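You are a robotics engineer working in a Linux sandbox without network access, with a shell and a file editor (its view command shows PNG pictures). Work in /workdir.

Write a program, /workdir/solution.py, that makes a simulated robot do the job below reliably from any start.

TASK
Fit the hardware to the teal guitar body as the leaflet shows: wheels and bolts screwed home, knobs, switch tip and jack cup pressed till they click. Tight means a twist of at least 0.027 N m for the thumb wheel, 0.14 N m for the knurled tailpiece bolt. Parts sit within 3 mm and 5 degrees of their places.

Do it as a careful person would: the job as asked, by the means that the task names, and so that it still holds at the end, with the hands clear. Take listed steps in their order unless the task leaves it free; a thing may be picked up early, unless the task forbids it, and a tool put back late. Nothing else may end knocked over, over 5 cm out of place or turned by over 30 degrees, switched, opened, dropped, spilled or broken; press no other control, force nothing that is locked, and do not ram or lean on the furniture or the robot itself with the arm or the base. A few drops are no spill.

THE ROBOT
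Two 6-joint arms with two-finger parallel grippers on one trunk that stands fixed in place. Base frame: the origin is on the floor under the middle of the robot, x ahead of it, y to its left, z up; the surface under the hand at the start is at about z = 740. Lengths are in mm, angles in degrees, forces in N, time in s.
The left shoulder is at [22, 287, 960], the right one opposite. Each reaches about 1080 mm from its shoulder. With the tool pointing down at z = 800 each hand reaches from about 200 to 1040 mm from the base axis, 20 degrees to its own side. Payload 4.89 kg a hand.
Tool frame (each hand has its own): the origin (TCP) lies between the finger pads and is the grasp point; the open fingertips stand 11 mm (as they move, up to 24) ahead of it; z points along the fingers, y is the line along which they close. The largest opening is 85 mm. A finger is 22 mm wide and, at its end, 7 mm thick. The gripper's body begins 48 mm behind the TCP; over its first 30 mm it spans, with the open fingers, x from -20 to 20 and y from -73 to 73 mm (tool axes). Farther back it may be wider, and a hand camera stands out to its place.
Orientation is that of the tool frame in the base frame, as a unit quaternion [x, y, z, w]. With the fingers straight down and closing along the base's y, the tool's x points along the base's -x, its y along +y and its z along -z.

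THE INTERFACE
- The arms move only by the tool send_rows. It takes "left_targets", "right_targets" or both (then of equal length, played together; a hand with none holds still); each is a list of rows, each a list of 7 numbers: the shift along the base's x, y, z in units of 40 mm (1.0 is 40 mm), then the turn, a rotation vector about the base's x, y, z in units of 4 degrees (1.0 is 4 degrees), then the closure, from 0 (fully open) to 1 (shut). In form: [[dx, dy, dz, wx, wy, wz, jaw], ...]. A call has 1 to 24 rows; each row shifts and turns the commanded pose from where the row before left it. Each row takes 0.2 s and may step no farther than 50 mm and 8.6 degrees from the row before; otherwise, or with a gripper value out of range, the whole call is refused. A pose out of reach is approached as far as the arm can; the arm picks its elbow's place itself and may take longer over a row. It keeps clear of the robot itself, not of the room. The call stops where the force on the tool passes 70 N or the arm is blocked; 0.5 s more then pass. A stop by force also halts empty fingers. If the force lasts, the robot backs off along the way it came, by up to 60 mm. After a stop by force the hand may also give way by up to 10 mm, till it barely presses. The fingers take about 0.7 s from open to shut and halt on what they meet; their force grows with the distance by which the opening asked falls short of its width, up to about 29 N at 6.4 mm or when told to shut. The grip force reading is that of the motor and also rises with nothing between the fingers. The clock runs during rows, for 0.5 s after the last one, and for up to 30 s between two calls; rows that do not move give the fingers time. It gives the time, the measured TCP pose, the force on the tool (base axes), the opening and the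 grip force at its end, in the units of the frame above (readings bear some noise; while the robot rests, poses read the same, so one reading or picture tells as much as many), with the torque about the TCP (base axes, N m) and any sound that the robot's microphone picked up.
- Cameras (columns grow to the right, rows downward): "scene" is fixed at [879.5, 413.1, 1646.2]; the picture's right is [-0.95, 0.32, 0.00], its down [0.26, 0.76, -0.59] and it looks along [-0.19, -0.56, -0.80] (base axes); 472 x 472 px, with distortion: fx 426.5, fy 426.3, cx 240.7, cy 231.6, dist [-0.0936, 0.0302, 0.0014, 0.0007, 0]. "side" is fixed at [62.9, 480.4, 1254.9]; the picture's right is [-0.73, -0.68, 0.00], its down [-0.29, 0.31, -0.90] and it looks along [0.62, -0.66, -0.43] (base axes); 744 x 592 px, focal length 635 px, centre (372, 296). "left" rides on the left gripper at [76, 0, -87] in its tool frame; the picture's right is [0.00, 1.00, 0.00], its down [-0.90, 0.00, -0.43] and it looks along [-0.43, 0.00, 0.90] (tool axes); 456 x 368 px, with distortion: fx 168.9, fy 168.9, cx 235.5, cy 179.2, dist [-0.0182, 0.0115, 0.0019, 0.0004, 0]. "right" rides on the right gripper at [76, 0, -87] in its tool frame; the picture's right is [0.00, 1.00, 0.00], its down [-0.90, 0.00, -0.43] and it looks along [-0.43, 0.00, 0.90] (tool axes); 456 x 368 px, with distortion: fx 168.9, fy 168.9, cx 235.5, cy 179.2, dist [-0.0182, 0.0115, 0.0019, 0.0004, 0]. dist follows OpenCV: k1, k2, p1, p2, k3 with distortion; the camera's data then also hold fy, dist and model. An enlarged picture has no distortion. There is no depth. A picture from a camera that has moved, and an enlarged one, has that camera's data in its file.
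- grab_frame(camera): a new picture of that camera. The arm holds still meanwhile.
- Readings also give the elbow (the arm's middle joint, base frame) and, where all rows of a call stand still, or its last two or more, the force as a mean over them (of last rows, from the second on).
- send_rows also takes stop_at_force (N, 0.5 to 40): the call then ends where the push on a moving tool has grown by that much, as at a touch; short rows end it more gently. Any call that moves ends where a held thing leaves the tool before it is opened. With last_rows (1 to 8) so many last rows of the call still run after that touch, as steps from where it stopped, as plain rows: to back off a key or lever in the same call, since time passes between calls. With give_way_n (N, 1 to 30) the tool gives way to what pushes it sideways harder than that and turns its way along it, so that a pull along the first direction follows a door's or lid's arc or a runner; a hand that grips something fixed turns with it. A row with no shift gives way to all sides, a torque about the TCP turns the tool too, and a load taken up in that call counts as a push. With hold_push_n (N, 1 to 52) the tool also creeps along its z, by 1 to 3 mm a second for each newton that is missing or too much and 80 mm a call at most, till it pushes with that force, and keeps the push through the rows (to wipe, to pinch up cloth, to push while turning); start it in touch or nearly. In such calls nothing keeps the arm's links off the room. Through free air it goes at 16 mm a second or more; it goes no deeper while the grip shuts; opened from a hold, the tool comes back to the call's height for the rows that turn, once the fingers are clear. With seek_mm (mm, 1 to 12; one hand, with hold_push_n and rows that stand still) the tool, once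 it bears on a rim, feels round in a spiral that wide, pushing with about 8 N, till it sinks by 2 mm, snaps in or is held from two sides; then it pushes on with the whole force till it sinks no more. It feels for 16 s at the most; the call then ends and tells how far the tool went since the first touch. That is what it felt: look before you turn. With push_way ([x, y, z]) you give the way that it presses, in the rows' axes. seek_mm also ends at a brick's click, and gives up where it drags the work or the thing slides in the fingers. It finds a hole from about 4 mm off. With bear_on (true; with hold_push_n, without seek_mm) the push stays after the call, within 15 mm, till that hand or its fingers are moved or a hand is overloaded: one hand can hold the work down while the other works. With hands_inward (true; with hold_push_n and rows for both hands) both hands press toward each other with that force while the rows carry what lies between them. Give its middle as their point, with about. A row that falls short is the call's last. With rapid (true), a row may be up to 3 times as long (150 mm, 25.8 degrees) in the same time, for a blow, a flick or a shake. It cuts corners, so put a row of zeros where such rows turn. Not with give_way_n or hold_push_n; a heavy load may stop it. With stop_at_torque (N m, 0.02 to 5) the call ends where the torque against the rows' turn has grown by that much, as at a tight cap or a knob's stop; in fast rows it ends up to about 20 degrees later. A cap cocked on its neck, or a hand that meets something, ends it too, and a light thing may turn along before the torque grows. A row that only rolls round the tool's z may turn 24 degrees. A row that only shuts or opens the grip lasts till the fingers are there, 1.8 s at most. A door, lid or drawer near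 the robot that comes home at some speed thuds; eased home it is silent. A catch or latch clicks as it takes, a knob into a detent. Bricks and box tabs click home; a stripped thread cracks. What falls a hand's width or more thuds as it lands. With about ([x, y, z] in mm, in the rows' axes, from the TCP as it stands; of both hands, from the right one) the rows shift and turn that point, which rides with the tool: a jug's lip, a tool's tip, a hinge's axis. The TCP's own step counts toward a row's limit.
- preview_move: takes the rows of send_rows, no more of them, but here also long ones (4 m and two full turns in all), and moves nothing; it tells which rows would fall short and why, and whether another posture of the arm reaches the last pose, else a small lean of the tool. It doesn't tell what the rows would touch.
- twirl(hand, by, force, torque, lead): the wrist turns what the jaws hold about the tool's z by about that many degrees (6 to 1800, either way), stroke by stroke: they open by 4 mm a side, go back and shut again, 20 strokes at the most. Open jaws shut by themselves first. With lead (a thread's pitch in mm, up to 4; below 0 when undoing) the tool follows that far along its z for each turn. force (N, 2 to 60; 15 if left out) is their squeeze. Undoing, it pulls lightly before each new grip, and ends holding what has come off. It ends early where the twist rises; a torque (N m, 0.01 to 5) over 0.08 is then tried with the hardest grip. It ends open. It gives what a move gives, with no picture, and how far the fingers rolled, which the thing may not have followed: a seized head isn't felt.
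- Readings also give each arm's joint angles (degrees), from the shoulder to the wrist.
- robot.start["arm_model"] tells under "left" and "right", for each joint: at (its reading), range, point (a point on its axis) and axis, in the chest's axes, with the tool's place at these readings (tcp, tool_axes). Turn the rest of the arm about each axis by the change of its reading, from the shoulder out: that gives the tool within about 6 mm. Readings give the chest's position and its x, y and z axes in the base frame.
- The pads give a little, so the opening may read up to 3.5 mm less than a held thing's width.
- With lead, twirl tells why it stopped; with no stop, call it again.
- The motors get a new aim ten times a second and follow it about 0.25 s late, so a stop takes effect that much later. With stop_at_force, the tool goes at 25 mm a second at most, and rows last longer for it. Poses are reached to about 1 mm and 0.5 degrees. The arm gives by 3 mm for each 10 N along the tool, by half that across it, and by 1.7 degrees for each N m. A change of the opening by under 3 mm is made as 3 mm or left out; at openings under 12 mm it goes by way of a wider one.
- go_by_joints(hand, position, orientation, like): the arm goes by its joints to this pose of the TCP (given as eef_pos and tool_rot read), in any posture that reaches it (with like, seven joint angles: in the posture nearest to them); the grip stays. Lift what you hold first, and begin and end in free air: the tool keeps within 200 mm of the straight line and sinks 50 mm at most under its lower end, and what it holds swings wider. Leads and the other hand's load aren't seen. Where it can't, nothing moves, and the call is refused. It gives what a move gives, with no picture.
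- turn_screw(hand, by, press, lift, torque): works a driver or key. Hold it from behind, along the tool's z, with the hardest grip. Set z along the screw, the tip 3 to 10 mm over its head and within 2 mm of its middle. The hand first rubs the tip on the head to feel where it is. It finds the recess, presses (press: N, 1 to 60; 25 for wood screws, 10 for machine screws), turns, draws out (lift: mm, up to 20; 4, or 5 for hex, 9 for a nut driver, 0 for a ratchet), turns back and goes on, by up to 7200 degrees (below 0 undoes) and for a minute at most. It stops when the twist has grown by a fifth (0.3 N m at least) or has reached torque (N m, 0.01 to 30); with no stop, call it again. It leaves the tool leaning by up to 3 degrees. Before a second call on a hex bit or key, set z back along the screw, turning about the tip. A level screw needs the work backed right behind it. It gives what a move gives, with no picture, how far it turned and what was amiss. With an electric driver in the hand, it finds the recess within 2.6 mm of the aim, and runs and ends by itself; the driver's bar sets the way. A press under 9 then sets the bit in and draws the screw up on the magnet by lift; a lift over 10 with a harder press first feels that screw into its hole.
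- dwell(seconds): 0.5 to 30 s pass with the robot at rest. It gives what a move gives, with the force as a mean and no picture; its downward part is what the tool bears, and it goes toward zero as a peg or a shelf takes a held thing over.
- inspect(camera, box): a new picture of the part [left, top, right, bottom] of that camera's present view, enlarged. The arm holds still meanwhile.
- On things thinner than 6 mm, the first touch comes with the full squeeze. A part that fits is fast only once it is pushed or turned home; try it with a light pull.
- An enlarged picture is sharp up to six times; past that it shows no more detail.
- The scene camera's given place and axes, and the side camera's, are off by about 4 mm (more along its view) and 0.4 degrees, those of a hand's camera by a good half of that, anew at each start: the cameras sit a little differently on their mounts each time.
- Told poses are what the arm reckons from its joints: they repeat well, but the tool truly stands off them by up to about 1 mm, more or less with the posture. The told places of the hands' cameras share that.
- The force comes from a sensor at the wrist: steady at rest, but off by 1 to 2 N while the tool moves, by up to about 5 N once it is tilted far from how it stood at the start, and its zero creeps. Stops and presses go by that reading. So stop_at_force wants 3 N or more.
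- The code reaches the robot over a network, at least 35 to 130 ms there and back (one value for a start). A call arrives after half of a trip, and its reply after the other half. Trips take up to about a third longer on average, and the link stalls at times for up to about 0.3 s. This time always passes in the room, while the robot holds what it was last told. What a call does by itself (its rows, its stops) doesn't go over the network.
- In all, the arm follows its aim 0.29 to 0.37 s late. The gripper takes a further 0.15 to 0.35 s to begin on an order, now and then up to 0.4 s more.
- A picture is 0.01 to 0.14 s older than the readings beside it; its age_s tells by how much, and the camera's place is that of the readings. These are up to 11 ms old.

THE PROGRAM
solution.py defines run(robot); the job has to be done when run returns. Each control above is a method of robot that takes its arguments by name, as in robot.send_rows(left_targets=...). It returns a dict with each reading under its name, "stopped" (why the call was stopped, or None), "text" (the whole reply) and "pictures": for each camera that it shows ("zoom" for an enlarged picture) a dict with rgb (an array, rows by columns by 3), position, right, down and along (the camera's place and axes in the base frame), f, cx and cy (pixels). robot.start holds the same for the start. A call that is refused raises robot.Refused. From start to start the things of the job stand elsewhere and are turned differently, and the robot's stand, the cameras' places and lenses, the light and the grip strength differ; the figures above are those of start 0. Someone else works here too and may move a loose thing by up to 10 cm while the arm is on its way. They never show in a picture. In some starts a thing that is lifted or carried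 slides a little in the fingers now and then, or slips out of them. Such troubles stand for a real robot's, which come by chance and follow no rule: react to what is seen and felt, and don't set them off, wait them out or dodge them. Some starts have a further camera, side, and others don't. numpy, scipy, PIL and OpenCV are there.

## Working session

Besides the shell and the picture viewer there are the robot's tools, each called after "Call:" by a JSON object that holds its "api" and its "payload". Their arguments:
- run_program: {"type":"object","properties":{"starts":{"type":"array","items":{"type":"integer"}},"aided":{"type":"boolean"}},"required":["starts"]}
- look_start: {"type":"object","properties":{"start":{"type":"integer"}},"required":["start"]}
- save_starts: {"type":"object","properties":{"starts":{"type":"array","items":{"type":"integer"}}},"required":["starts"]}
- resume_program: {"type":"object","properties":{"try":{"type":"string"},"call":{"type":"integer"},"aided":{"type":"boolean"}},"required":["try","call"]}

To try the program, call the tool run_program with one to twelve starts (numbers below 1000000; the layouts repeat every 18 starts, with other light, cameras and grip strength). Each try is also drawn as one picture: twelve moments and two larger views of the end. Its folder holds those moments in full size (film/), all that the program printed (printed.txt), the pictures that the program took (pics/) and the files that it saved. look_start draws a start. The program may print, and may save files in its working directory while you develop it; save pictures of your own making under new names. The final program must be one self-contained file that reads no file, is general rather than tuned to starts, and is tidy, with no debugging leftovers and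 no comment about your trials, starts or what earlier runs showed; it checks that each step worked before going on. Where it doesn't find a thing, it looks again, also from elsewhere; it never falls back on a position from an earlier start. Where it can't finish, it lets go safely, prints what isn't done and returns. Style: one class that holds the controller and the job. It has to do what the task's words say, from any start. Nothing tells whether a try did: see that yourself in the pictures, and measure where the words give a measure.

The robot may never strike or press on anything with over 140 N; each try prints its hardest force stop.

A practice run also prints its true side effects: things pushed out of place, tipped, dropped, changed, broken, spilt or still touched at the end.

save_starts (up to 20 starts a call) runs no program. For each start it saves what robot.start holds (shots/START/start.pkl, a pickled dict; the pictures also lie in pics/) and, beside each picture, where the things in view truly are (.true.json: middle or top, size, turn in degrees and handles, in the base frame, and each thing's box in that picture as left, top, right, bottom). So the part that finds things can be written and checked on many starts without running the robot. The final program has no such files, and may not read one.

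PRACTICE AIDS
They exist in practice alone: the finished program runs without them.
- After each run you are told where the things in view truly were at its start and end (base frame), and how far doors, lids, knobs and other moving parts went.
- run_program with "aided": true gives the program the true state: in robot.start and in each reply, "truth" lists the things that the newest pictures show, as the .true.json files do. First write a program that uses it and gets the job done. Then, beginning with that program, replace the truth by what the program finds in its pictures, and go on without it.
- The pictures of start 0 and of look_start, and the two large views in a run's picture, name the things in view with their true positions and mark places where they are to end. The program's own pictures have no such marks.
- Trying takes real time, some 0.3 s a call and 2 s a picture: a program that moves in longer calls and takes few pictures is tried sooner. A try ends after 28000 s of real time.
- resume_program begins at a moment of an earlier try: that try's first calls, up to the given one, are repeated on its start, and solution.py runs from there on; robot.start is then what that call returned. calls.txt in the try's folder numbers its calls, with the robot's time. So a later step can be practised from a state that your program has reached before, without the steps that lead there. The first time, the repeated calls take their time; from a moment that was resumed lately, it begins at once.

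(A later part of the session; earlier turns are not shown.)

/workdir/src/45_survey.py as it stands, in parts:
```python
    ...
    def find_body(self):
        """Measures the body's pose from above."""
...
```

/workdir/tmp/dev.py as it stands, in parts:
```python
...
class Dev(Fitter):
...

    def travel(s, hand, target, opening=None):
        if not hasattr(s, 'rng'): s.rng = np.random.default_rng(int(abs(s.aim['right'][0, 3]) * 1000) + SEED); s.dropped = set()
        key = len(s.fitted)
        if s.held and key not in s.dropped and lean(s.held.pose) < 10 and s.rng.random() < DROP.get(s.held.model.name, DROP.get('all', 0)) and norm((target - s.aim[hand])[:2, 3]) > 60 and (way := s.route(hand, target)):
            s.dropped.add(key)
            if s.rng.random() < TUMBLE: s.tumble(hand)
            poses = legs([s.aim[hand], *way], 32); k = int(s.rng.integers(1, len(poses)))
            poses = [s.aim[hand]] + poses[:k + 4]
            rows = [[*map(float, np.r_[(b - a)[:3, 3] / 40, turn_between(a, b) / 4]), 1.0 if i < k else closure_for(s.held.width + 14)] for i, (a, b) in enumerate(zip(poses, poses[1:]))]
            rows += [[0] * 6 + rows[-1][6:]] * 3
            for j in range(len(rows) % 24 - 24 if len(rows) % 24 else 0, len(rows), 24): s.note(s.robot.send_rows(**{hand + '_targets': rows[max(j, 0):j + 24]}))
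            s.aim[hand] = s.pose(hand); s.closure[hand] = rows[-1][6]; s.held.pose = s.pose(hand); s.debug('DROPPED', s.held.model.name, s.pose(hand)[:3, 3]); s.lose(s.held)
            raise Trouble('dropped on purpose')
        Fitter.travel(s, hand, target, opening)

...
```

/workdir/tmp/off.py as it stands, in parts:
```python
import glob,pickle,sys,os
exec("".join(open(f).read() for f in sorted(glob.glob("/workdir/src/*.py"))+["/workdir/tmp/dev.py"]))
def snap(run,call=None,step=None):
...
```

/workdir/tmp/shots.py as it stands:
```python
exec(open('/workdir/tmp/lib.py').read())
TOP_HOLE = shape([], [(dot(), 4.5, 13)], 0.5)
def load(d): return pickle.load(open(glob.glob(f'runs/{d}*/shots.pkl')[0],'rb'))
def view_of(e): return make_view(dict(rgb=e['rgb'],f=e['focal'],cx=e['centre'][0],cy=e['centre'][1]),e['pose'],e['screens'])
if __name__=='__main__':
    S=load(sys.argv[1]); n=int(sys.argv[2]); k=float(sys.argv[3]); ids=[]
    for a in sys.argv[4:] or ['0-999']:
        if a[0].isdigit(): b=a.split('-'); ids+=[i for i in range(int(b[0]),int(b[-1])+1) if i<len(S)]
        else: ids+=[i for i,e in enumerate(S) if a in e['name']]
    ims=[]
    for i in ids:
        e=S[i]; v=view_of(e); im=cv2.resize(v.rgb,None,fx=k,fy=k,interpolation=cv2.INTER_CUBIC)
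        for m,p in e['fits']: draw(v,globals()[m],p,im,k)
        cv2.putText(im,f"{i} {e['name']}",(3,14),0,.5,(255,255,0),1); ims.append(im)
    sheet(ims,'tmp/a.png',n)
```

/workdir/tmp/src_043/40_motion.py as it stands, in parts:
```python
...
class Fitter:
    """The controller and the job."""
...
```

Call:
{"api": "run_program", "payload": {"starts": [300,302,305,307,308,310,311,315], "aided": true}}

```text
start 300: the program ran to its end; ended at 425 s after 207 calls; force stops 0; side effects: none; picture: runs/044_start300/film.png
truly, at the start (base frame, mm): cream pickup middle [662.0, -573.0, 754.0], turned -176.0 degrees; cream pickup middle [824.0, -581.0, 754.0], turned 63.0 degrees; six-saddle bridge middle [480.0, -549.0, 746.0], turned -88.0 degrees; tailpiece middle [558.0, -622.0, 746.0], turned 43.0 degrees; cream switch ring middle [582.0, 45.0, 765.0], turned -90.0 degrees; thumb wheel middle [630.0, 70.0, 766.0], turned -90.0 degrees; knurled tailpiece bolt middle [745.0, 70.0, 758.0], turned -90.0 degrees; orange ribbed knob middle [415.0, -78.0, 748.0], turned -98.0 degrees; black ribbed knob middle [413.0, -178.0, 748.0], turned 140.0 degrees; thumb wheel middle [675.0, 62.0, 758.0], turned -79.0 degrees; knurled tailpiece bolt middle [745.0, 20.0, 758.0], turned -90.0 degrees; orange ribbed knob middle [638.0, 133.0, 748.0], turned 75.0 degrees; black ribbed knob middle [517.0, 16.0, 748.0], turned -142.0 degrees; cream switch tip middle [714.0, 51.0, 761.0], turned -101.0 degrees; jack cup middle [685.0, 20.0, 759.0], turned -90.0 degrees; black lead middle [619.0, 216.0, 743.0]
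truly, at the end (base frame, mm): cream pickup middle [610.0, -262.0, 783.0], turned -90.0 degrees; cream pickup middle [610.0, -358.0, 783.0], turned 90.0 degrees; six-saddle bridge middle [480.0, -549.0, 746.0], turned -88.0 degrees; tailpiece middle [610.0, -173.0, 791.0], turned 90.0 degrees; cream switch ring middle [673.0, -288.0, 786.0], turned -92.0 degrees; thumb wheel middle [630.0, 70.0, 766.0], turned -90.0 degrees; knurled tailpiece bolt middle [745.0, 70.0, 758.0], turned -90.0 degrees; orange ribbed knob middle [415.0, -78.0, 748.0], turned -98.0 degrees; black ribbed knob middle [413.0, -178.0, 748.0], turned 140.0 degrees; thumb wheel middle [675.0, 62.0, 758.0], turned -79.0 degrees; knurled tailpiece bolt middle [745.0, 20.0, 758.0], turned -90.0 degrees; orange ribbed knob middle [638.0, 133.0, 748.0], turned 75.0 degrees; black ribbed knob middle [517.0, 16.0, 748.0], turned -142.0 degrees; cream switch tip middle [714.0, 51.0, 761.0], turned -101.0 degrees; jack cup middle [685.0, 20.0, 759.0], turned -90.0 degrees; black plug middle [500.0, 309.0, 746.0], turned 129.0 degrees
T tailpiece it is no longer there
T switch ring it sits badly in the fingers
Stopped at the switch ring: the body is not to be seen. Not done: switch ring, switch tip, jack cup.

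start 302: the program ran to its end; ended at 411 s after 196 calls; force stops 0; side effects: none; picture: runs/044_start302/film.png
truly, at the start (base frame, mm): cream pickup middle [803.0, -443.0, 754.0], turned -92.0 degrees; cream pickup middle [843.0, -527.0, 754.0], turned -150.0 degrees; six-saddle bridge middle [925.0, -471.0, 746.0], turned -29.0 degrees; tailpiece middle [669.0, -493.0, 746.0], turned 129.0 degrees; cream switch ring middle [732.0, 145.0, 765.0], turned -90.0 degrees; thumb wheel middle [780.0, 170.0, 766.0], turned -90.0 degrees; knurled tailpiece bolt middle [895.0, 170.0, 758.0], turned -90.0 degrees; orange ribbed knob middle [592.0, 103.0, 748.0], turned -142.0 degrees; black ribbed knob middle [639.0, 169.0, 748.0], turned -138.0 degrees; thumb wheel middle [780.0, 120.0, 766.0], turned -90.0 degrees; knurled tailpiece bolt middle [895.0, 120.0, 758.0], turned -90.0 degrees; orange ribbed knob middle [700.0, 228.0, 748.0], turned -144.0 degrees; black ribbed knob middle [998.0, 113.0, 748.0], turned -92.0 degrees; cream switch tip middle [771.0, 145.0, 761.0], turned 170.0 degrees; jack cup middle [835.0, 120.0, 759.0], turned -90.0 degrees; teal guitar body middle [760.0, -173.0, 775.0], turned -90.0 degrees
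truly, at the end (base frame, mm): cream pickup middle [760.0, -162.0, 783.0], turned -90.0 degrees; cream pickup middle [760.0, -258.0, 783.0], turned -90.0 degrees; six-saddle bridge middle [925.0, -471.0, 746.0], turned -29.0 degrees; tailpiece middle [760.0, -74.0, 791.0], turned 90.0 degrees; cream switch ring middle [827.0, -216.0, 786.0], turned -90.0 degrees; thumb wheel middle [780.0, 170.0, 766.0], turned -90.0 degrees; knurled tailpiece bolt middle [895.0, 170.0, 758.0], turned -90.0 degrees; orange ribbed knob middle [592.0, 103.0, 748.0], turned -142.0 degrees; black ribbed knob middle [639.0, 169.0, 748.0], turned -138.0 degrees; thumb wheel middle [780.0, 120.0, 766.0], turned -90.0 degrees; knurled tailpiece bolt middle [895.0, 120.0, 758.0], turned -90.0 degrees; orange ribbed knob middle [700.0, 228.0, 748.0], turned -144.0 degrees; black ribbed knob middle [998.0, 113.0, 748.0], turned -92.0 degrees; cream switch tip middle [771.0, 145.0, 761.0], turned 170.0 degrees; jack cup middle [835.0, 120.0, 759.0], turned -90.0 degrees; black plug middle [650.0, 409.0, 746.0], turned 129.0 degrees
Stopped at the switch ring: the body is not to be seen. Not done: switch ring, switch tip, jack cup.

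start 305: the program ran to its end; ended at 1547 s after 667 calls; force stops 0; side effects: none; picture: runs/044_start305/film.png
truly, at the start (base frame, mm): cream pickup middle [878.0, -349.0, 754.0], turned -86.0 degrees; cream pickup middle [692.0, -488.0, 754.0], turned 52.0 degrees; six-saddle bridge middle [861.0, -504.0, 746.0], turned 115.0 degrees; tailpiece middle [548.0, -524.0, 746.0], turned -138.0 degrees; cream switch ring middle [582.0, 145.0, 765.0], turned -90.0 degrees; thumb wheel middle [630.0, 170.0, 766.0], turned -90.0 degrees; knurled tailpiece bolt middle [745.0, 170.0, 758.0], turned -90.0 degrees; orange ribbed knob middle [513.0, 151.0, 748.0], turned -3.0 degrees; black ribbed knob middle [470.0, 270.0, 748.0], turned 9.0 degrees; thumb wheel middle [643.0, 132.0, 758.0], turned -92.0 degrees; knurled tailpiece bolt middle [745.0, 120.0, 758.0], turned -90.0 degrees; orange ribbed knob middle [521.0, 225.0, 748.0], turned -160.0 degrees; black ribbed knob middle [615.0, 223.0, 748.0], turned 47.0 degrees; cream switch tip middle [611.0, 140.0, 761.0], turned -154.0 degrees; jack cup middle [685.0, 120.0, 759.0], turned -90.0 degrees; black lead middle [519.0, 316.0, 743.0]
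truly, at the end (base frame, mm): cream pickup middle [610.0, -162.0, 783.0], turned -90.0 degrees; cream pickup middle [610.0, -258.0, 783.0], turned 90.0 degrees; six-saddle bridge middle [861.0, -504.0, 746.0], turned 115.0 degrees; tailpiece middle [609.0, -74.0, 791.0], turned -90.0 degrees; cream switch ring middle [693.0, -320.0, 786.0], turned -83.0 degrees; thumb wheel middle [630.0, 170.0, 766.0], turned -90.0 degrees; knurled tailpiece bolt middle [745.0, 170.0, 758.0], turned -90.0 degrees; orange ribbed knob middle [513.0, 151.0, 748.0], turned -3.0 degrees; black ribbed knob middle [470.0, 270.0, 748.0], turned 9.0 degrees; thumb wheel middle [643.0, 132.0, 758.0], turned -92.0 degrees; knurled tailpiece bolt middle [745.0, 120.0, 758.0], turned -90.0 degrees; orange ribbed knob middle [521.0, 225.0, 748.0], turned -160.0 degrees; black ribbed knob middle [615.0, 223.0, 748.0], turned 47.0 degrees; cream switch tip middle [693.0, -320.0, 805.0], turned -138.0 degrees; jack cup middle [682.0, 118.0, 766.0], turned -53.0 degrees; black plug middle [500.0, 409.0, 746.0], turned 129.0 degrees
T pickup it is no longer there
T pickup the arm was stopped (stopped in 
T jack cup it is nowhere to be seen
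T jack cup it is nowhere to be seen
T jack cup it is nowhere to be seen
stop after 14

start 307: the program ran to its end; ended at 633 s after 268 calls; force stops 0; side effects: none; picture: runs/044_start307/film.png
truly, at the start (base frame, mm): cream pickup middle [873.0, -621.0, 754.0], turned 106.0 degrees; cream pickup middle [734.0, -644.0, 754.0], turned 8.0 degrees; six-saddle bridge middle [652.0, -620.0, 746.0], turned 119.0 degrees; tailpiece middle [554.0, -608.0, 746.0], turned -44.0 degrees; cream switch ring middle [682.0, -5.0, 765.0], turned -90.0 degrees; thumb wheel middle [730.0, 20.0, 766.0], turned -90.0 degrees; knurled tailpiece bolt middle [845.0, 20.0, 758.0], turned -90.0 degrees; orange ribbed knob middle [609.0, -46.0, 748.0], turned -67.0 degrees; black ribbed knob middle [925.0, 44.0, 748.0], turned -29.0 degrees; thumb wheel middle [730.0, -30.0, 766.0], turned -90.0 degrees; knurled tailpiece bolt middle [845.0, -30.0, 758.0], turned -90.0 degrees; orange ribbed knob middle [592.0, 79.0, 748.0], turned -108.0 degrees; black ribbed knob middle [534.0, -53.0, 748.0], turned 16.0 degrees; cream switch tip middle [784.0, -9.0, 761.0], turned -136.0 degrees; jack cup middle [785.0, -30.0, 759.0], turned -90.0 degrees; black lead middle [619.0, 166.0, 743.0]
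truly, at the end (base frame, mm): cream pickup middle [711.0, -408.0, 783.0], turned 90.0 degrees; cream pickup middle [710.0, -312.0, 783.0], turned 90.0 degrees; six-saddle bridge middle [652.0, -620.0, 746.0], turned 119.0 degrees; tailpiece middle [710.0, -223.0, 791.0], turned -90.0 degrees; cream switch ring middle [815.0, -459.0, 786.0], turned -13.0 degrees; thumb wheel middle [730.0, 20.0, 766.0], turned -90.0 degrees; knurled tailpiece bolt middle [845.0, 20.0, 758.0], turned -90.0 degrees; orange ribbed knob middle [609.0, -46.0, 748.0], turned -67.0 degrees; black ribbed knob middle [925.0, 44.0, 748.0], turned -29.0 degrees; thumb wheel middle [730.0, -30.0, 766.0], turned -90.0 degrees; knurled tailpiece bolt middle [845.0, -30.0, 758.0], turned -90.0 degrees; orange ribbed knob middle [592.0, 79.0, 748.0], turned -108.0 degrees; black ribbed knob middle [534.0, -53.0, 748.0], turned 16.0 degrees; cream switch tip middle [784.0, -9.0, 761.0], turned -136.0 degrees; jack cup middle [785.0, -30.0, 759.0], turned -90.0 degrees; black plug middle [600.0, 259.0, 746.0], turned 129.0 degrees
T switch ring it lies too awkwardly
T switch ring it lies too awkwardly
T switch ring it lies too awkwardly
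T switch ring it lies too awkwardly
T switch ring the arm was stopped (stopped in 
T switch ring it is no longer there
Stopped at the switch ring: it is no longer there. Not done: switch ring, switch tip, jack cup.

start 308: the program ran to its end; ended at 475 s after 218 calls; force stops 0; side effects: none; picture: runs/044_start308/film.png
truly, at the start (base frame, mm): cream pickup middle [970.0, -473.0, 754.0], turned 99.0 degrees; cream pickup middle [864.0, -493.0, 754.0], turned -79.0 degrees; six-saddle bridge middle [760.0, -510.0, 746.0], turned 178.0 degrees; tailpiece middle [655.0, -495.0, 746.0], turned 64.0 degrees; cream switch ring middle [732.0, 145.0, 765.0], turned -90.0 degrees; thumb wheel middle [780.0, 170.0, 766.0], turned -90.0 degrees; knurled tailpiece bolt middle [895.0, 170.0, 758.0], turned -90.0 degrees; orange ribbed knob middle [647.0, 216.0, 748.0], turned 86.0 degrees; black ribbed knob middle [583.0, 115.0, 748.0], turned 81.0 degrees; thumb wheel middle [780.0, 120.0, 766.0], turned -90.0 degrees; knurled tailpiece bolt middle [895.0, 120.0, 758.0], turned -90.0 degrees; orange ribbed knob middle [855.0, 228.0, 748.0], turned -128.0 degrees; black ribbed knob middle [566.0, -36.0, 748.0], turned 79.0 degrees; cream switch tip middle [731.0, 109.0, 761.0], turned -98.0 degrees; jack cup middle [835.0, 120.0, 759.0], turned -90.0 degrees; black lead middle [669.0, 316.0, 743.0]
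truly, at the end (base frame, mm): cream pickup middle [760.0, -258.0, 783.0], turned 90.0 degrees; cream pickup middle [760.0, -162.0, 783.0], turned -90.0 degrees; six-saddle bridge middle [760.0, -510.0, 746.0], turned 178.0 degrees; tailpiece middle [760.0, -74.0, 791.0], turned 90.0 degrees; cream switch ring middle [761.0, -19.0, 786.0], turned -74.0 degrees; thumb wheel middle [780.0, 170.0, 766.0], turned -90.0 degrees; knurled tailpiece bolt middle [895.0, 170.0, 758.0], turned -90.0 degrees; orange ribbed knob middle [647.0, 216.0, 748.0], turned 86.0 degrees; black ribbed knob middle [583.0, 115.0, 748.0], turned 81.0 degrees; thumb wheel middle [780.0, 120.0, 766.0], turned -90.0 degrees; knurled tailpiece bolt middle [895.0, 120.0, 758.0], turned -90.0 degrees; orange ribbed knob middle [855.0, 228.0, 748.0], turned -128.0 degrees; black ribbed knob middle [566.0, -36.0, 748.0], turned 79.0 degrees; cream switch tip middle [731.0, 109.0, 761.0], turned -98.0 degrees; jack cup middle [835.0, 120.0, 759.0], turned -90.0 degrees; black plug middle [650.0, 409.0, 746.0], turned 129.0 degrees
T pickup the arm was stopped (stopped in 
Stopped at the switch ring: the body is not to be seen. Not done: switch ring, switch tip, jack cup.

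start 310: the program ran to its end; ended at 392 s after 183 calls; force stops 0; side effects: none; picture: runs/044_start310/film.png
truly, at the start (base frame, mm): cream pickup middle [929.0, -606.0, 754.0], turned 153.0 degrees; cream pickup middle [799.0, -593.0, 754.0], turned -7.0 degrees; six-saddle bridge middle [565.0, -589.0, 746.0], turned -120.0 degrees; tailpiece middle [679.0, -618.0, 746.0], turned -96.0 degrees; cream switch ring middle [682.0, 45.0, 765.0], turned -90.0 degrees; thumb wheel middle [730.0, 70.0, 766.0], turned -90.0 degrees; knurled tailpiece bolt middle [845.0, 70.0, 758.0], turned -90.0 degrees; orange ribbed knob middle [580.0, 122.0, 748.0], turned 134.0 degrees; black ribbed knob middle [571.0, 57.0, 748.0], turned -80.0 degrees; thumb wheel middle [730.0, 20.0, 766.0], turned -90.0 degrees; knurled tailpiece bolt middle [845.0, 20.0, 758.0], turned -90.0 degrees; orange ribbed knob middle [800.0, 136.0, 748.0], turned -98.0 degrees; black ribbed knob middle [748.0, 140.0, 748.0], turned 171.0 degrees; cream switch tip middle [670.0, 22.0, 761.0], turned -136.0 degrees; jack cup middle [785.0, 20.0, 759.0], turned -90.0 degrees; black lead middle [619.0, 216.0, 743.0]
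truly, at the end (base frame, mm): cream pickup middle [710.0, -358.0, 783.0], turned 90.0 degrees; cream pickup middle [710.0, -262.0, 783.0], turned -90.0 degrees; six-saddle bridge middle [565.0, -589.0, 746.0], turned -120.0 degrees; tailpiece middle [710.0, -174.0, 791.0], turned -90.0 degrees; cream switch ring middle [729.0, -133.0, 786.0], turned -102.0 degrees; thumb wheel middle [730.0, 70.0, 766.0], turned -90.0 degrees; knurled tailpiece bolt middle [845.0, 70.0, 758.0], turned -90.0 degrees; orange ribbed knob middle [580.0, 122.0, 748.0], turned 134.0 degrees; black ribbed knob middle [571.0, 57.0, 748.0], turned -80.0 degrees; thumb wheel middle [730.0, 20.0, 766.0], turned -90.0 degrees; knurled tailpiece bolt middle [845.0, 20.0, 758.0], turned -90.0 degrees; orange ribbed knob middle [800.0, 136.0, 748.0], turned -98.0 degrees; black ribbed knob middle [748.0, 140.0, 748.0], turned 171.0 degrees; cream switch tip middle [670.0, 22.0, 761.0], turned -136.0 degrees; jack cup middle [785.0, 20.0, 759.0], turned -90.0 degrees; black plug middle [600.0, 309.0, 746.0], turned 129.0 degrees
Stopped at the switch ring: the body is not to be seen. Not done: switch ring, switch tip, jack cup.

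start 311: the program ran to its end; ended at 400 s after 185 calls; force stops 0; side effects: none; picture: runs/044_start311/film.png
truly, at the start (base frame, mm): cream pickup middle [811.0, -547.0, 754.0], turned 80.0 degrees; cream pickup middle [651.0, -548.0, 754.0], turned 24.0 degrees; six-saddle bridge middle [551.0, -530.0, 746.0], turned 94.0 degrees; tailpiece middle [479.0, -594.0, 746.0], turned -53.0 degrees; cream switch ring middle [582.0, 95.0, 765.0], turned -90.0 degrees; thumb wheel middle [630.0, 120.0, 766.0], turned -90.0 degrees; knurled tailpiece bolt middle [745.0, 120.0, 758.0], turned -90.0 degrees; orange ribbed knob middle [443.0, 159.0, 748.0], turned -6.0 degrees; black ribbed knob middle [515.0, 162.0, 748.0], turned -138.0 degrees; thumb wheel middle [630.0, 70.0, 766.0], turned -90.0 degrees; knurled tailpiece bolt middle [745.0, 70.0, 758.0], turned -90.0 degrees; orange ribbed knob middle [415.0, -99.0, 748.0], turned 130.0 degrees; black ribbed knob middle [453.0, 47.0, 748.0], turned -26.0 degrees; cream switch tip middle [597.0, 51.0, 761.0], turned -57.0 degrees; jack cup middle [685.0, 70.0, 759.0], turned -90.0 degrees; teal guitar body middle [610.0, -223.0, 775.0], turned -90.0 degrees
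truly, at the end (base frame, mm): cream pickup middle [610.0, -308.0, 783.0], turned 90.0 degrees; cream pickup middle [610.0, -212.0, 783.0], turned 90.0 degrees; six-saddle bridge middle [551.0, -530.0, 746.0], turned 94.0 degrees; tailpiece middle [610.0, -124.0, 791.0], turned -90.0 degrees; cream switch ring middle [796.0, 48.0, 741.0], turned -100.0 degrees; thumb wheel middle [630.0, 120.0, 766.0], turned -90.0 degrees; knurled tailpiece bolt middle [745.0, 120.0, 758.0], turned -90.0 degrees; orange ribbed knob middle [443.0, 159.0, 748.0], turned -6.0 degrees; black ribbed knob middle [515.0, 162.0, 748.0], turned -138.0 degrees; thumb wheel middle [630.0, 70.0, 766.0], turned -90.0 degrees; knurled tailpiece bolt middle [745.0, 70.0, 758.0], turned -90.0 degrees; orange ribbed knob middle [415.0, -99.0, 748.0], turned 130.0 degrees; black ribbed knob middle [453.0, 47.0, 748.0], turned -26.0 degrees; cream switch tip middle [597.0, 51.0, 761.0], turned -57.0 degrees; jack cup middle [685.0, 70.0, 759.0], turned -90.0 degrees; black plug middle [500.0, 359.0, 746.0], turned 129.0 degrees
Stopped at the switch ring: the body is not to be seen. Not done: switch ring, switch tip, jack cup.

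start 315: the program ran to its end; ended at 428 s after 199 calls; force stops 0; side effects: none; picture: runs/044_start315/film.png
truly, at the start (base frame, mm): cream pickup middle [857.0, -498.0, 754.0], turned -90.0 degrees; cream pickup middle [853.0, -579.0, 754.0], turned 17.0 degrees; six-saddle bridge middle [607.0, -525.0, 746.0], turned -156.0 degrees; tailpiece middle [704.0, -538.0, 746.0], turned -102.0 degrees; cream switch ring middle [732.0, 95.0, 765.0], turned -90.0 degrees; thumb wheel middle [780.0, 120.0, 766.0], turned -90.0 degrees; knurled tailpiece bolt middle [895.0, 120.0, 758.0], turned -90.0 degrees; orange ribbed knob middle [656.0, 111.0, 748.0], turned -147.0 degrees; black ribbed knob middle [588.0, 236.0, 748.0], turned -121.0 degrees; thumb wheel middle [780.0, 70.0, 766.0], turned -90.0 degrees; knurled tailpiece bolt middle [895.0, 70.0, 758.0], turned -90.0 degrees; orange ribbed knob middle [608.0, 111.0, 748.0], turned -20.0 degrees; black ribbed knob middle [564.0, -35.0, 748.0], turned 134.0 degrees; cream switch tip middle [756.0, 137.0, 761.0], turned 0.0 degrees; jack cup middle [835.0, 70.0, 759.0], turned -90.0 degrees; black lead middle [669.0, 266.0, 743.0]
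truly, at the end (base frame, mm): cream pickup middle [760.0, -212.0, 783.0], turned -90.0 degrees; cream pickup middle [760.0, -307.0, 783.0], turned 90.0 degrees; six-saddle bridge middle [607.0, -525.0, 746.0], turned -156.0 degrees; tailpiece middle [760.0, -124.0, 791.0], turned -90.0 degrees; cream switch ring middle [742.0, 67.0, 757.0], turned -83.0 degrees; thumb wheel middle [780.0, 120.0, 766.0], turned -90.0 degrees; knurled tailpiece bolt middle [895.0, 120.0, 758.0], turned -90.0 degrees; orange ribbed knob middle [656.0, 111.0, 748.0], turned -147.0 degrees; black ribbed knob middle [588.0, 236.0, 748.0], turned -121.0 degrees; thumb wheel middle [780.0, 70.0, 766.0], turned -90.0 degrees; knurled tailpiece bolt middle [895.0, 70.0, 758.0], turned -90.0 degrees; orange ribbed knob middle [608.0, 111.0, 748.0], turned -20.0 degrees; black ribbed knob middle [564.0, -35.0, 748.0], turned 134.0 degrees; cream switch tip middle [756.0, 137.0, 761.0], turned 0.0 degrees; jack cup middle [835.0, 70.0, 759.0], turned -90.0 degrees; black plug middle [650.0, 359.0, 746.0], turned 129.0 degrees
Stopped at the switch ring: the body is not to be seen. Not done: switch ring, switch tip, jack cup.
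```

```bash
cd /workdir; grep -h "\] body" runs/044_start302/log.txt | head -8; echo; for d in runs/033_start* runs/032_start*; do grep -h "\] body" $d/log.txt | awk '{printf "%s ", $NF}'; echo -n "| "; done; echo; for d in runs/040_start* runs/034_start* runs/036_start*; do grep -h "\] body" $d/log.txt | awk '{printf "%s ", $NF}' | cut -c1-60; done
```

```text
[0] body [  2.35 -27.86   0.1 ] -0.07 0.84 0.78
[34] body [ 0.33 -0.02  1.01] -0.15 0.7 0.45
[35] body [ 0.75 -0.75  1.84] -0.24 0.67 0.46
[36] body [-1.24  0.98  2.11] -0.24 0.62 0.45
[37] body [ 0.3  -0.05  0.71] -0.17 0.7 0.45
[38] body [ 0.97 -0.64  1.93] -0.27 0.67 0.46
[39] body [-1.22  0.73  2.23] -0.27 0.61 0.45
[40] body [ 0.09 -0.17  0.95] -0.16 0.7 0.46

0.79 | 0.84 0.82 | 0.84 0.87 | 0.79 0.77 0.79 0.78 0.79 | 0.84 | 0.83 | 0.85 0.79 | 0.81 | 0.85 0.76 | 0.86 0.82 0.83 0.82 0.83 | 0.78 0.78 0.77 0.8 | 0.85 | 0.83 0.8 0.79 | 0.86 0.81 | 0.85 0.8 | 0.78 0.79 | 0.78 0.82 0.77 | 0.83 0.8 | 0.8 | 0.84 | 0.81 | 0.84 | 0.83 0.78 0.78 | 0.84 0.85 0.8 0.8 0.8 0.79 | 
0.84 0.62 0.61 0.57 0.58 0.56 0.56 0.56 0.56 
0.78 0.55 0.53 0.53 0.51 0.52 0.52 0.52 0.52 0.52 
0.81 0.58 0.57 0.55 0.55 0.54 0.55 0.56 
0.83 0.6 0.59 0.57 0.55 0.55 0.55 0.55 0.55 0.55 0.56 
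0.83 0.61 0.61 0.61 0.6 0.61 0.59 0.6 0.58 0.56 0.57 0.56 0.
0.78 0.76 0.58 0.57 0.57 0.54 0.54 0.52 0.52 0.52 0.53 0.53 
0.83 0.6 0.59 0.57 0.56 0.55 0.56 0.56 0.56 0.55 0.56 
0.82 0.6 0.59 0.58 0.56 0.55 0.54 0.55 0.55 0.54 0.55 0.54 
0.85 0.63 0.63 0.64 0.61 0.54 0.57 0.57 0.56 0.57 0.57 0.57 
0.75 0.74 0.79 0.57 0.58 0.56 0.56 0.54 0.54 0.54 0.55 0.52 
0.78 0.79 0.8 0.79 0.8 0.8 0.79 
```

```bash
cd /workdir && cat tmp/lg.sh; sed -n '/step switch ring 0/,$p' runs/044_start307/log.txt | grep -v "off \[" | cut -c1-170 | grep -v "^  #" | head -70
```

```text
#!/bin/bash
# lg.sh run [from-pattern] [to-pattern]
grep -v -e '^  #' -e '^    ' -e ' enter' -e '^ tray' -e 'holes' runs/$1*/log.txt | sed -n "/${2:-.}/,/${3:-XXXX}/p" | sed 's/np.float64//g; s/  */ /g' | cut -c1-${W:-150}
 === step switch ring 0 call 117
 plan right [0. 0. 0.] [681.88  -5.86 782.76] 49.0 True 0.0
[30] sight switch ring [0.18 1.2  0.34] 0.0 0.88
 DROPPED tumbling switch ring [ 809.4  -328.9   835.42]
 TROUBLE dropped on purpose
 === step switch ring 1 call 129
[31] body [-0.88 -0.77  0.51] 0.29 0.71 0.5
[32] on site switch ring [0.11 0.28 2.99] 0.0 0.09
[33] survey [ 809.4 -328.9  740. ]
[35] examine switch ring [ 941.82 -416.17  740.62] 0.0 0.75 0.82 1.77
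 enter switch ring [ 941.82 -416.17  740.62] 0.0 2.52
 slide right [ 938.32 -410.1   767.07] [  -0. -110.    0.] [120.  40.   0.] 2.8
 TROUBLE it lies too awkwardly
 === step switch ring 2 call 148
[36] body [ 0.08 -0.34  0.11] 0.27 0.7 0.5
[37] body [1.17 0.01 1.13] 0.28 0.7 0.5
[38] on site switch ring [-1.36  1.08  3.41] 0.0 0.09
[39] survey [ 942.3  -427.76  740.  ]
[41] examine switch ring [ 942.47 -427.24  740.85] 0.0 0.76 0.83 1.82
 enter switch ring [ 942.47 -427.24  740.85] 0.0 2.59
 slide right [ 938.97 -421.18  767.31] [  -0. -100.    0.] [120.  40.   0.] 2.8
 TROUBLE it lies too awkwardly
 === step switch ring 3 call 171
[42] body [-0.98  0.03  0.23] 0.28 0.71 0.5
[43] body [0.57 0.14 0.73] 0.31 0.7 0.5
[44] body [-1.32  0.45  0.66] 0.18 0.64 0.44
 TROUBLE the body is not to be seen
 === step switch ring 4 call 180
[45] body [ 0.55 -0.63  0.49] 0.25 0.7 0.49
[46] body [ 0.91 -0.11  0.78] 0.31 0.7 0.51
[47] on site switch ring [-1.12  0.79  4.04] 0.0 0.09
[48] survey [ 943.   -445.16  740.  ]
[50] examine switch ring [ 943.04 -445.04  740.67] 0.0 0.78 0.86 1.82
 enter switch ring [ 943.04 -445.04  740.67] 0.0 2.6
 slide right [ 939.54 -438.98  767.13] [ -0. -80.   0.] [120.  40.   0.] 2.8
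 TROUBLE it lies too awkwardly
 === step switch ring 5 call 200
[51] body [-0.55 -0.08  0.57] 0.24 0.72 0.5
[52] on site switch ring [0.28 1.1  2.96] 0.0 0.1
[53] survey [ 943.2  -465.36  740.  ]
[55] examine switch ring [ 943.4  -464.26  740.47] 0.0 0.78 0.85 1.82
 enter switch ring [ 943.4  -464.26  740.47] 0.0 2.6
 slide right [ 943.95 -462.2   767.78] [-38.3   32.14   0.  ] [-105.   20.    0.] 2.8
 TROUBLE it lies too awkwardly
 === step switch ring 6 call 222
[56] body [-0.24  0.34  0.17] 0.27 0.71 0.49
[57] body [ 0.75 -0.16  0.87] 0.29 0.7 0.5
[58] on site switch ring [-0.73  0.93  3.93] -0.0 0.09
[59] survey [ 911.85 -436.86  740.  ]
[61] examine switch ring [ 912.16 -436.82  740.48] 0.0 0.77 0.85 1.82
 enter switch ring [ 912.16 -436.82  740.48] 0.0 2.58
 plan right [-135.   30.    0.] [ 910.65 -438.33  765.58] 49.0 True 0.0
[62] sight switch ring [ 0.07 -0.14  0.99] 0.0 0.98
 TROUBLE the arm was stopped (stopped in row 20 (right hand): the held thing left the tool; the commanded pose is now the measured one)
 === step switch ring 7 call 251
[63] body [-0.97  0.2   0.35] 0.29 0.71 0.5
[64] body [ 0.86 -0.24  0.87] 0.28 0.67 0.5
    slid [-6.33  5.79 -7.98] [ 10. -12.   0.] 0.0 0.0
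[65] hold switch ring [ 2.83 -6.41 -0.  ] [ 0. -0. -0.] 0.0
[66] on site switch ring [-0.31  0.77  2.87] -0.0 0.1
 plan right [-60. -30.   0.] [ 689.93 -358.27  811.1 ] 49.0 True 0.0
[67] sight switch ring [-1.43 10.    0.  ] 0.0 0.0
 TROUBLE it is no longer there
```

```bash
cd /workdir && python - <<'E'
s=open('tmp/dev.py').read()
s=s.replace("    def travel(s, hand", """    def find_body(s):
        fitted = s.fitted; s.fitted = [f for f in fitted if f[0][2] > -39]
        try: Fitter.find_body(s)
        finally: s.fitted = fitted

    def travel(s, hand""",1)
open('tmp/dev.py','w').write(s)
E
sed -n '/^\[62\] sight/,/step switch ring 7/p' runs/044_start307/log.txt | grep -v "off \[" | cut -c1-200; sed -n '/slide right \[ 938.32/,/step switch ring 2/p' runs/044_start307/log.txt | grep -v "off \[" | cut -c1-200; echo ==300; sed -n '/step switch ring 0/,$p' runs/044_start300/log.txt | grep -v "off \[" | cut -c1-170 | sed -n '12,75p'
```

```text
[62] sight switch ring [ 0.07 -0.14  0.99] 0.0 0.98
  #244 t582/1 r 2  [910.6, -438.8, 780.3] [-135.0, 29.9, -0.2] F[1.8, 0.1, 0.9] Tz0.05 w49.3 g0.1 
  #245 t584/1 r 1  [910.6, -439.0, 780.1] [-135.0, 29.9, -0.2] F[1.7, 0.0, 0.8] Tz0.03 w38.4 g0.1 
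  #246 t585/1 r 2  [910.8, -438.9, 772.8] [-135.0, 29.9, -0.2] F[1.2, 0.4, 0.9] Tz0.01 w38.4 g0.1 
  #247 t587/1 r 7 {'stop_at_force': 3} [910.7, -438.9, 765.1] [-135.0, 29.9, -0.2] F[1.3, 0.0, 1.4] Tz0.05 w38.4 g0.1 stopped in row 6 (rightF's lin
  #248 t588/1 r 1  [910.7, -438.9, 765.0] [-134.9, 30.0, 0.0] F[0.0, 0.6, 6.0] Tz0.01 w38.4 g0.1 
  #249 t589/1 r 1  [910.6, -439.2, 765.4] [-135.0, 30.1, -0.1] F[-0.6, -0.1, 6.9] Tz0.06 w34.0 g5.7 
  #250 t591/2 r 4  [910.4, -438.4, 787.0] [-134.9, 30.0, 0.0] F[1.4, 0.1, 0.1] Tz0.0 w34.0 g5.0 
  #251 t596/5 r 24  [795.5, -463.9, 849.7] [-29.8, 30.2, 0.4] F[-1.5, -1.1, 1.0] Tz-0.1 w32.3 g0.0 stopped in row 20 (right hand): the held thing left the tool; the commanded pose is now the measured 
 TROUBLE the arm was stopped (stopped in row 20 (right hand): the held thing left the tool; the commanded pose is now the measured one)
 === step switch ring 7 call 251
 slide right [ 938.32 -410.1   767.07] [  -0. -110.    0.] [120.  40.   0.] 2.8
  #144 t288/15 r 15  [938.5, -409.5, 801.7] [120.1, 39.8, -0.1] F[0.4, -0.9, -1.1] Tz0.03 w0.0 g27.3 
  #145 t293/5 r 16 {'stop_at_force': 3} [938.8, -409.4, 765.3] [120.1, 39.8, -0.1] F[0.4, -1.1, -0.7] Tz0.03 w0.0 g27.2 stopped in row 16 (rightF's li
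  #146 t294/5 r 1  [938.7, -409.4, 765.2] [120.0, 39.9, -0.2] F[-0.7, -1.2, 4.3] Tz0.02 w0.0 g27.3 
  #147 t296/3 r 24 {'stop_at_force': 10.6} [938.8, -421.7, 765.2] [120.0, 39.9, -0.1] F[0.9, -3.4, 2.7] Tz-0.04 w0.0 g27.2 stopped in row 7 (rightF's lin
  #148 t297/1 r 2  [938.8, -419.9, 771.8] [120.0, 39.9, -0.1] F[0.6, -0.9, -1.4] Tz-0.02 w0.0 g27.2 
 TROUBLE it lies too awkwardly
 === step switch ring 2 call 148
==300
  #136 t246/6 r 22  [689.6, -360.0, 847.4] [0.1, -0.0, 0.1] F[-0.8, 0.4, -0.7] Tz-0.01 w48.6 g0.1 
 DROPPED switch ring [ 689.6 -360.   847.4]
 TROUBLE dropped on purpose
 === step switch ring 1 call 136
  #137 t248/1 r 3  [689.7, -360.0, 887.7] [0.1, -0.0, 0.1] F[-0.4, -0.1, -0.7] Tz-0.01 w48.6 g0.0 
  #138 t250/2 r 8  [637.0, -272.5, 1094.9] [0.1, -0.0, 0.1] F[-0.9, -0.6, -0.4] Tz0.01 w85.1 g0.1 
[36] body [0.02 0.1  0.76] -0.03 0.63 0.49
  #140 t256/4 r 8  [630.5, -254.5, 1095.0] [39.9, -0.1, -0.1] F[-0.5, -0.1, -0.6] Tz-0.01 w85.1 g0.0 
[37] body [ 0.5  -0.22  1.28] -0.07 0.59 0.5
  #142 t263/9 r 15  [630.4, -289.7, 1094.8] [-40.0, -0.1, 0.0] F[-0.5, 0.4, -0.9] Tz-0.01 w85.1 g0.0 
[38] body [-0.69 -0.14  0.57] -0.11 0.56 0.45
 TROUBLE the body is not to be seen
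 === step switch ring 2 call 143
  #144 t269/4 r 8  [636.5, -272.3, 1095.3] [-0.1, -0.1, 0.0] F[-0.7, -0.6, -0.4] Tz-0.01 w85.1 g0.2 
[39] body [0.26 0.47 0.53] -0.07 0.63 0.48
  #146 t275/4 r 8  [630.8, -254.8, 1095.3] [40.1, -0.1, -0.1] F[-0.8, -0.3, -0.6] Tz0.0 w85.1 g0.1 
[40] body [ 0.28 -0.23  1.32] -0.05 0.59 0.5
  #148 t282/5 r 15  [630.8, -289.0, 1095.5] [-40.0, -0.3, -0.0] F[-0.5, 0.3, -0.7] Tz0.0 w85.1 g0.0 
[41] body [-0.66 -0.01  0.87] -0.11 0.55 0.44
 TROUBLE the body is not to be seen
 === step switch ring 3 call 149
  #150 t288/5 r 8  [636.8, -271.6, 1095.9] [0.1, 0.2, -0.1] F[-1.0, -0.3, -0.4] Tz0.0 w85.1 g0.0 
[42] body [0.36 0.11 0.54] -0.03 0.63 0.49
  #152 t294/4 r 8  [631.1, -254.3, 1095.6] [39.8, 0.2, -0.2] F[-0.8, -0.3, -0.4] Tz0.0 w85.1 g0.1 
[43] body [ 0.31 -0.02  1.36] -0.08 0.59 0.5
  #154 t300/5 r 10  [692.6, -419.2, 858.8] [45.0, -0.0, 0.1] F[-1.3, 0.0, -0.4] Tz-0.01 w41.0 g0.1 
[44] on site switch ring [0.68 0.87 3.23] 0.0 0.09
  #156 t302/3 r 9  [713.9, -359.9, 1069.9] [-0.0, 0.2, -0.2] F[-0.5, -0.5, -0.4] Tz-0.01 w85.1 g0.1 
[45] survey [ 689.6 -360.   740. ]
  #161 t310/5 r 11  [668.5, -284.9, 898.5] [-60.0, -0.0, -0.3] F[-0.7, 0.2, -0.4] Tz0.0 w85.1 g0.0 
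  #163 t315/4 r 21  [668.9, -294.0, 898.8] [60.1, -0.1, -0.1] F[-1.3, 0.3, -0.5] Tz-0.02 w85.1 g0.1 
[47] examine switch ring [ 670.9  -289.14  785.98] 0.0 0.79 0.87 1.64
 enter switch ring [ 670.9  -289.14  785.98] 0.0 2.43
 plan right [  0. -30.   0.] [ 668.77 -289.14  811.08] 49.0 True 0.0
  #165 t321/5 r 13  [668.7, -289.3, 855.9] [-0.0, -30.1, 0.1] F[-0.1, 0.8, -0.4] Tz-0.08 w49.0 g0.0 
[48] sight switch ring [-0.27  0.07  0.53] 0.0 0.95
  #167 t322/1 r 2  [667.7, -289.1, 825.9] [-0.0, -30.1, 0.1] F[0.1, 0.8, -0.5] Tz-0.09 w49.0 g0.0 
  #168 t324/1 r 1  [668.6, -289.4, 825.4] [-0.0, -30.0, 0.1] F[0.3, 1.0, -0.5] Tz-0.12 w38.4 g0.1 
  #169 t325/1 r 2  [668.6, -289.5, 817.5] [-0.0, -30.1, 0.1] F[0.5, 1.0, -0.4] Tz-0.1 w38.4 g0.0 
  #170 t326/3 r 7 {'stop_at_force': 3} [668.5, -289.6, 810.2] [0.1, -30.0, 0.1] F[0.8, 1.2, 0.4] Tz-0.13 w38.4 g0.1 stopped in row 6 (rightF's lin
  #171 t327/2 r 1  [668.4, -289.5, 810.1] [0.1, -30.3, -0.0] F[-0.4, 1.1, 6.4] Tz-0.13 w38.4 g0.0 
  #172 t329/5 r 1  [668.1, -289.5, 812.4] [-0.0, -30.6, 0.1] F[0.2, 1.2, 0.4] Tz-0.11 w33.4 g0.0 stopped in row 1 (right hand): the held thing left the tool; the commande
  #173 t330/2 r 4  [667.7, -289.7, 837.7] [-0.0, -30.6, 0.1] F[0.7, 0.5, -0.9] Tz-0.08 w33.4 g0.1 
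  #174 t333/2 r 8  [725.4, -419.7, 852.5] [-0.0, -30.5, 0.1] F[0.2, 1.4, -0.5] Tz-0.15 w33.4 g0.0 
    slid [2.32 5.89 1.95] [-15.89  11.94  -0.1 ] 0.13 0.07
[49] hold switch ring [ 1.15 -5.22 -0.01] [-0.44 -0.2  -0.  ] 0.07
  #176 t336/2 r 9  [587.6, -308.9, 860.5] [-0.0, -30.6, 0.1] F[0.5, 0.8, -1.0] Tz-0.1 w33.4 g0.1 
    slid [10.97  8.12  0.2 ] [-16.11  -8.36   0.03] 0.19 0.08
[50] hold switch ring [10.97  8.12  0.2 ] [-16.11  -8.36   0.03] 0.19
  #178 t338/2 r 3  [587.9, -308.9, 830.2] [-0.0, -30.6, 0.1] F[0.1, 0.7, -0.1] Tz-0.1 w33.4 g0.0 
  #179 t340/2 r 7 {'stop_at_force': 3} [587.9, -308.7, 820.5] [-0.0, -30.5, 0.1] F[0.5, 0.9, -0.4] Tz-0.1 w33.4 g0.0 
  #180 t341/1 r 1  [588.0, -308.7, 820.4] [-0.0, -30.5, 0.1] F[0.2, 0.9, -0.4] Tz-0.11 w41.4 g0.0 
  #181 t343/1 r 4  [574.5, -308.9, 841.4] [-0.0, -30.5, 0.1] F[0.6, 0.6, -1.1] Tz-0.09 w41.4 g0.1 
 TROUBLE it sits badly in the fingers
 === step switch ring 4 call 181
  #182 t344/1 r 3  [574.6, -308.8, 881.8] [-0.0, -30.5, 0.1] F[0.5, 0.9, -1.7] Tz-0.12 w41.4 g0.1 
  #183 t346/2 r 8  [636.3, -271.4, 1095.4] [0.1, 0.1, -0.1] F[-0.8, 0.1, -1.0] Tz-0.01 w85.1 g0.1 
[51] body [-0.45  0.02  0.57] -0.03 0.64 0.5
  #185 t353/5 r 8  [630.6, -255.0, 1095.3] [40.0, 0.1, -0.2] F[-0.4, -0.3, -0.8] Tz-0.01 w85.1 g0.0 
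[52] body [ 0.45 -0.04  1.19] -0.06 0.59 0.49
  #187 t360/7 r 15  [630.4, -288.8, 1095.3] [-39.9, 0.1, -0.0] F[-0.8, 0.9, -0.1] Tz-0.02 w85.1 g0.1 
[53] body [-0.61 -0.05  0.79] -0.12 0.56 0.44
 TROUBLE the body is not to be seen
 === step switch ring 5 call 188
```

```bash
cd /workdir && tmp/lg.sh 044_start305 "step switch ring 0" | head -70
```

```text
 === step switch ring 0 call 160
 plan right [0. 0. 0.] [581.16 144.89 782.87] 49.0 True 0.0
[43] sight switch ring [0.56 0.01 0.14] 0.0 0.89
 DROPPED tumbling switch ring [ 562.1 -324.29 833.96]
 TROUBLE dropped on purpose
 === step switch ring 1 call 173
[44] body [ 0.39 -0.27 0.27] -0.25 0.72 0.49
[45] body [ 0.24 -0.8 1.12] -0.33 0.71 0.48
[46] body [-0.21 0.93 1.02] -0.33 0.66 0.47
 TROUBLE the body is not to be seen
 === step switch ring 2 call 180
[47] body [0.18 0.18 0.5 ] -0.28 0.72 0.5
[48] on site switch ring [1.84 0.04 3.19] -0.0 0.1
[49] survey [ 562.1 -324.29 740. ]
[51] examine switch ring [ 528.25 -324.97 786.13] 0.0 0.78 0.84 1.81
 plan right [ 0. -30. 0.] [ 526.12 -324.97 811.22] 49.0 True 0.0
[52] sight switch ring [-0.21 0.3 0.25] 0.0 0.98
[53] hold switch ring [ 0.34 -0.17 -0.13] [ 0.2 -0.17 0. ] 0.89
[54] site [1.02 0.34 0.01] -0.0 0.77
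 foot switch ring 3.05
[55] on site switch ring [1.2 0.14 0.45] -0.0 0.92
 === step switch tip 0 call 210
 plan left [99.89 55. 0. ] [607.38 156.08 780.04] 18.0 False 0.0
[56] sight switch tip [ 0.09 0.23 -0.02] 84.0 0.52
[57] hold switch tip [-0.08 -0.03 -0.1 ] [-0.21 0.91 -0.01] 0.66
 plan right [0. 0. 0.] [620.57 -1.56 815.89] 26.0 True 0.0
[58] sight switch tip [ 0.54 -0.09 -0.4 ] 0.0 0.85
 DROPPED switch tip [ 678. -220.7 856.3]
 TROUBLE dropped on purpose
 === step switch tip 1 call 231
[59] body [-0.09 -0.35 0.52] -0.26 0.72 0.51
[60] on site switch tip [-3.65 -0.11 14.08] 0.0 0.24
[61] survey [ 678. -220.7 740. ]
[63] examine switch tip [ 655.76 -134.35 794.11] 0.0 0.78 0.84 1.55
 plan right [-75. -20. 0.] [ 654.16 -128.38 818.32] 26.0 True 0.0
[64] sight switch tip [-0.01 -0.21 -0.09] 0.0 0.83
[65] hold switch tip [ 0.04 -0.06 -0.03] [0.06 1.46 0. ] 0.8
[66] site [ 1.13 0.43 -0.03] 0.0 0.67
 foot switch tip 18.48
 pushed 10.22 True
[67] on site switch tip [1.74 0.31 8.98] 0.0 0.75
[68] on site switch tip [1.67 0.32 9.04] 0.0 0.74
 === step jack cup 0 call 262
 plan right [0. 0. 0.] [683.78 120.08 784.1 ] 42.0 True 0.0
[69] sight jack cup [ 1.22 -0.02 0.25] 0.0 0.86
 DROPPED jack cup [620.4 53.8 849.2]
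 TROUBLE dropped on purpose
 === step jack cup 1 call 269
[70] body [-0.04 -0.01 0.32] -0.25 0.72 0.52
[71] on site jack cup [ -0.14 -4.86 -14.76] 0.0 0.1
[72] survey [620.4 53.8 740. ]
[74] examine jack cup [678.37 117.82 769.85] 152.56 0.17 0.0 0.97
[75] survey [641.05 146. 740. ]
[77] examine jack cup [679.56 115.84 769.42] 150.21 0.16 0.0 1.03
[78] survey [460.88 106.79 740. ]
[79] survey [810.88 105.26 740. ]
[80] survey [ 479.66 -173.3 740. ]
[82] examine jack cup [304.54 -95.65 758.24] 75.79 0.0 0.0 0.8
[83] survey [ 759.66 -174.52 740. ]
[85] examine jack cup [769.45 17.87 755.14] 75.71 0.01 0.37 0.89
[86] survey [512.05 376.56 740. ]
[87] survey [812.05 375.26 740. ]
[88] survey [ 488.48 -443.34 740. ]
[90] examine jack cup [ 300.64 -387.26 760.67] 103.22 0.0 0.0 0.96
[91] survey [ 798.48 -444.69 740. ]
[93] examine jack cup [ 662.5 -291.02 802.84] 121.87 0.01 0.0 1.19
[95] examine jack cup [ 625.74 -316.61 781.08] 72.0 0.03 0.41 1.02
[97] examine jack cup [ 626.13 -348.04 781.21] 72.0 0.03 0.33 0.79
[99] examine jack cup [ 627.64 -329.41 781.17] 72.0 0.0 0.0 0.76
[100] survey [ 648.27 -494.04 740. ]
```

```bash
cd /workdir && python tmp/shots.py 044_start305 3 1 73 74 76
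```

```text
(no output)
```

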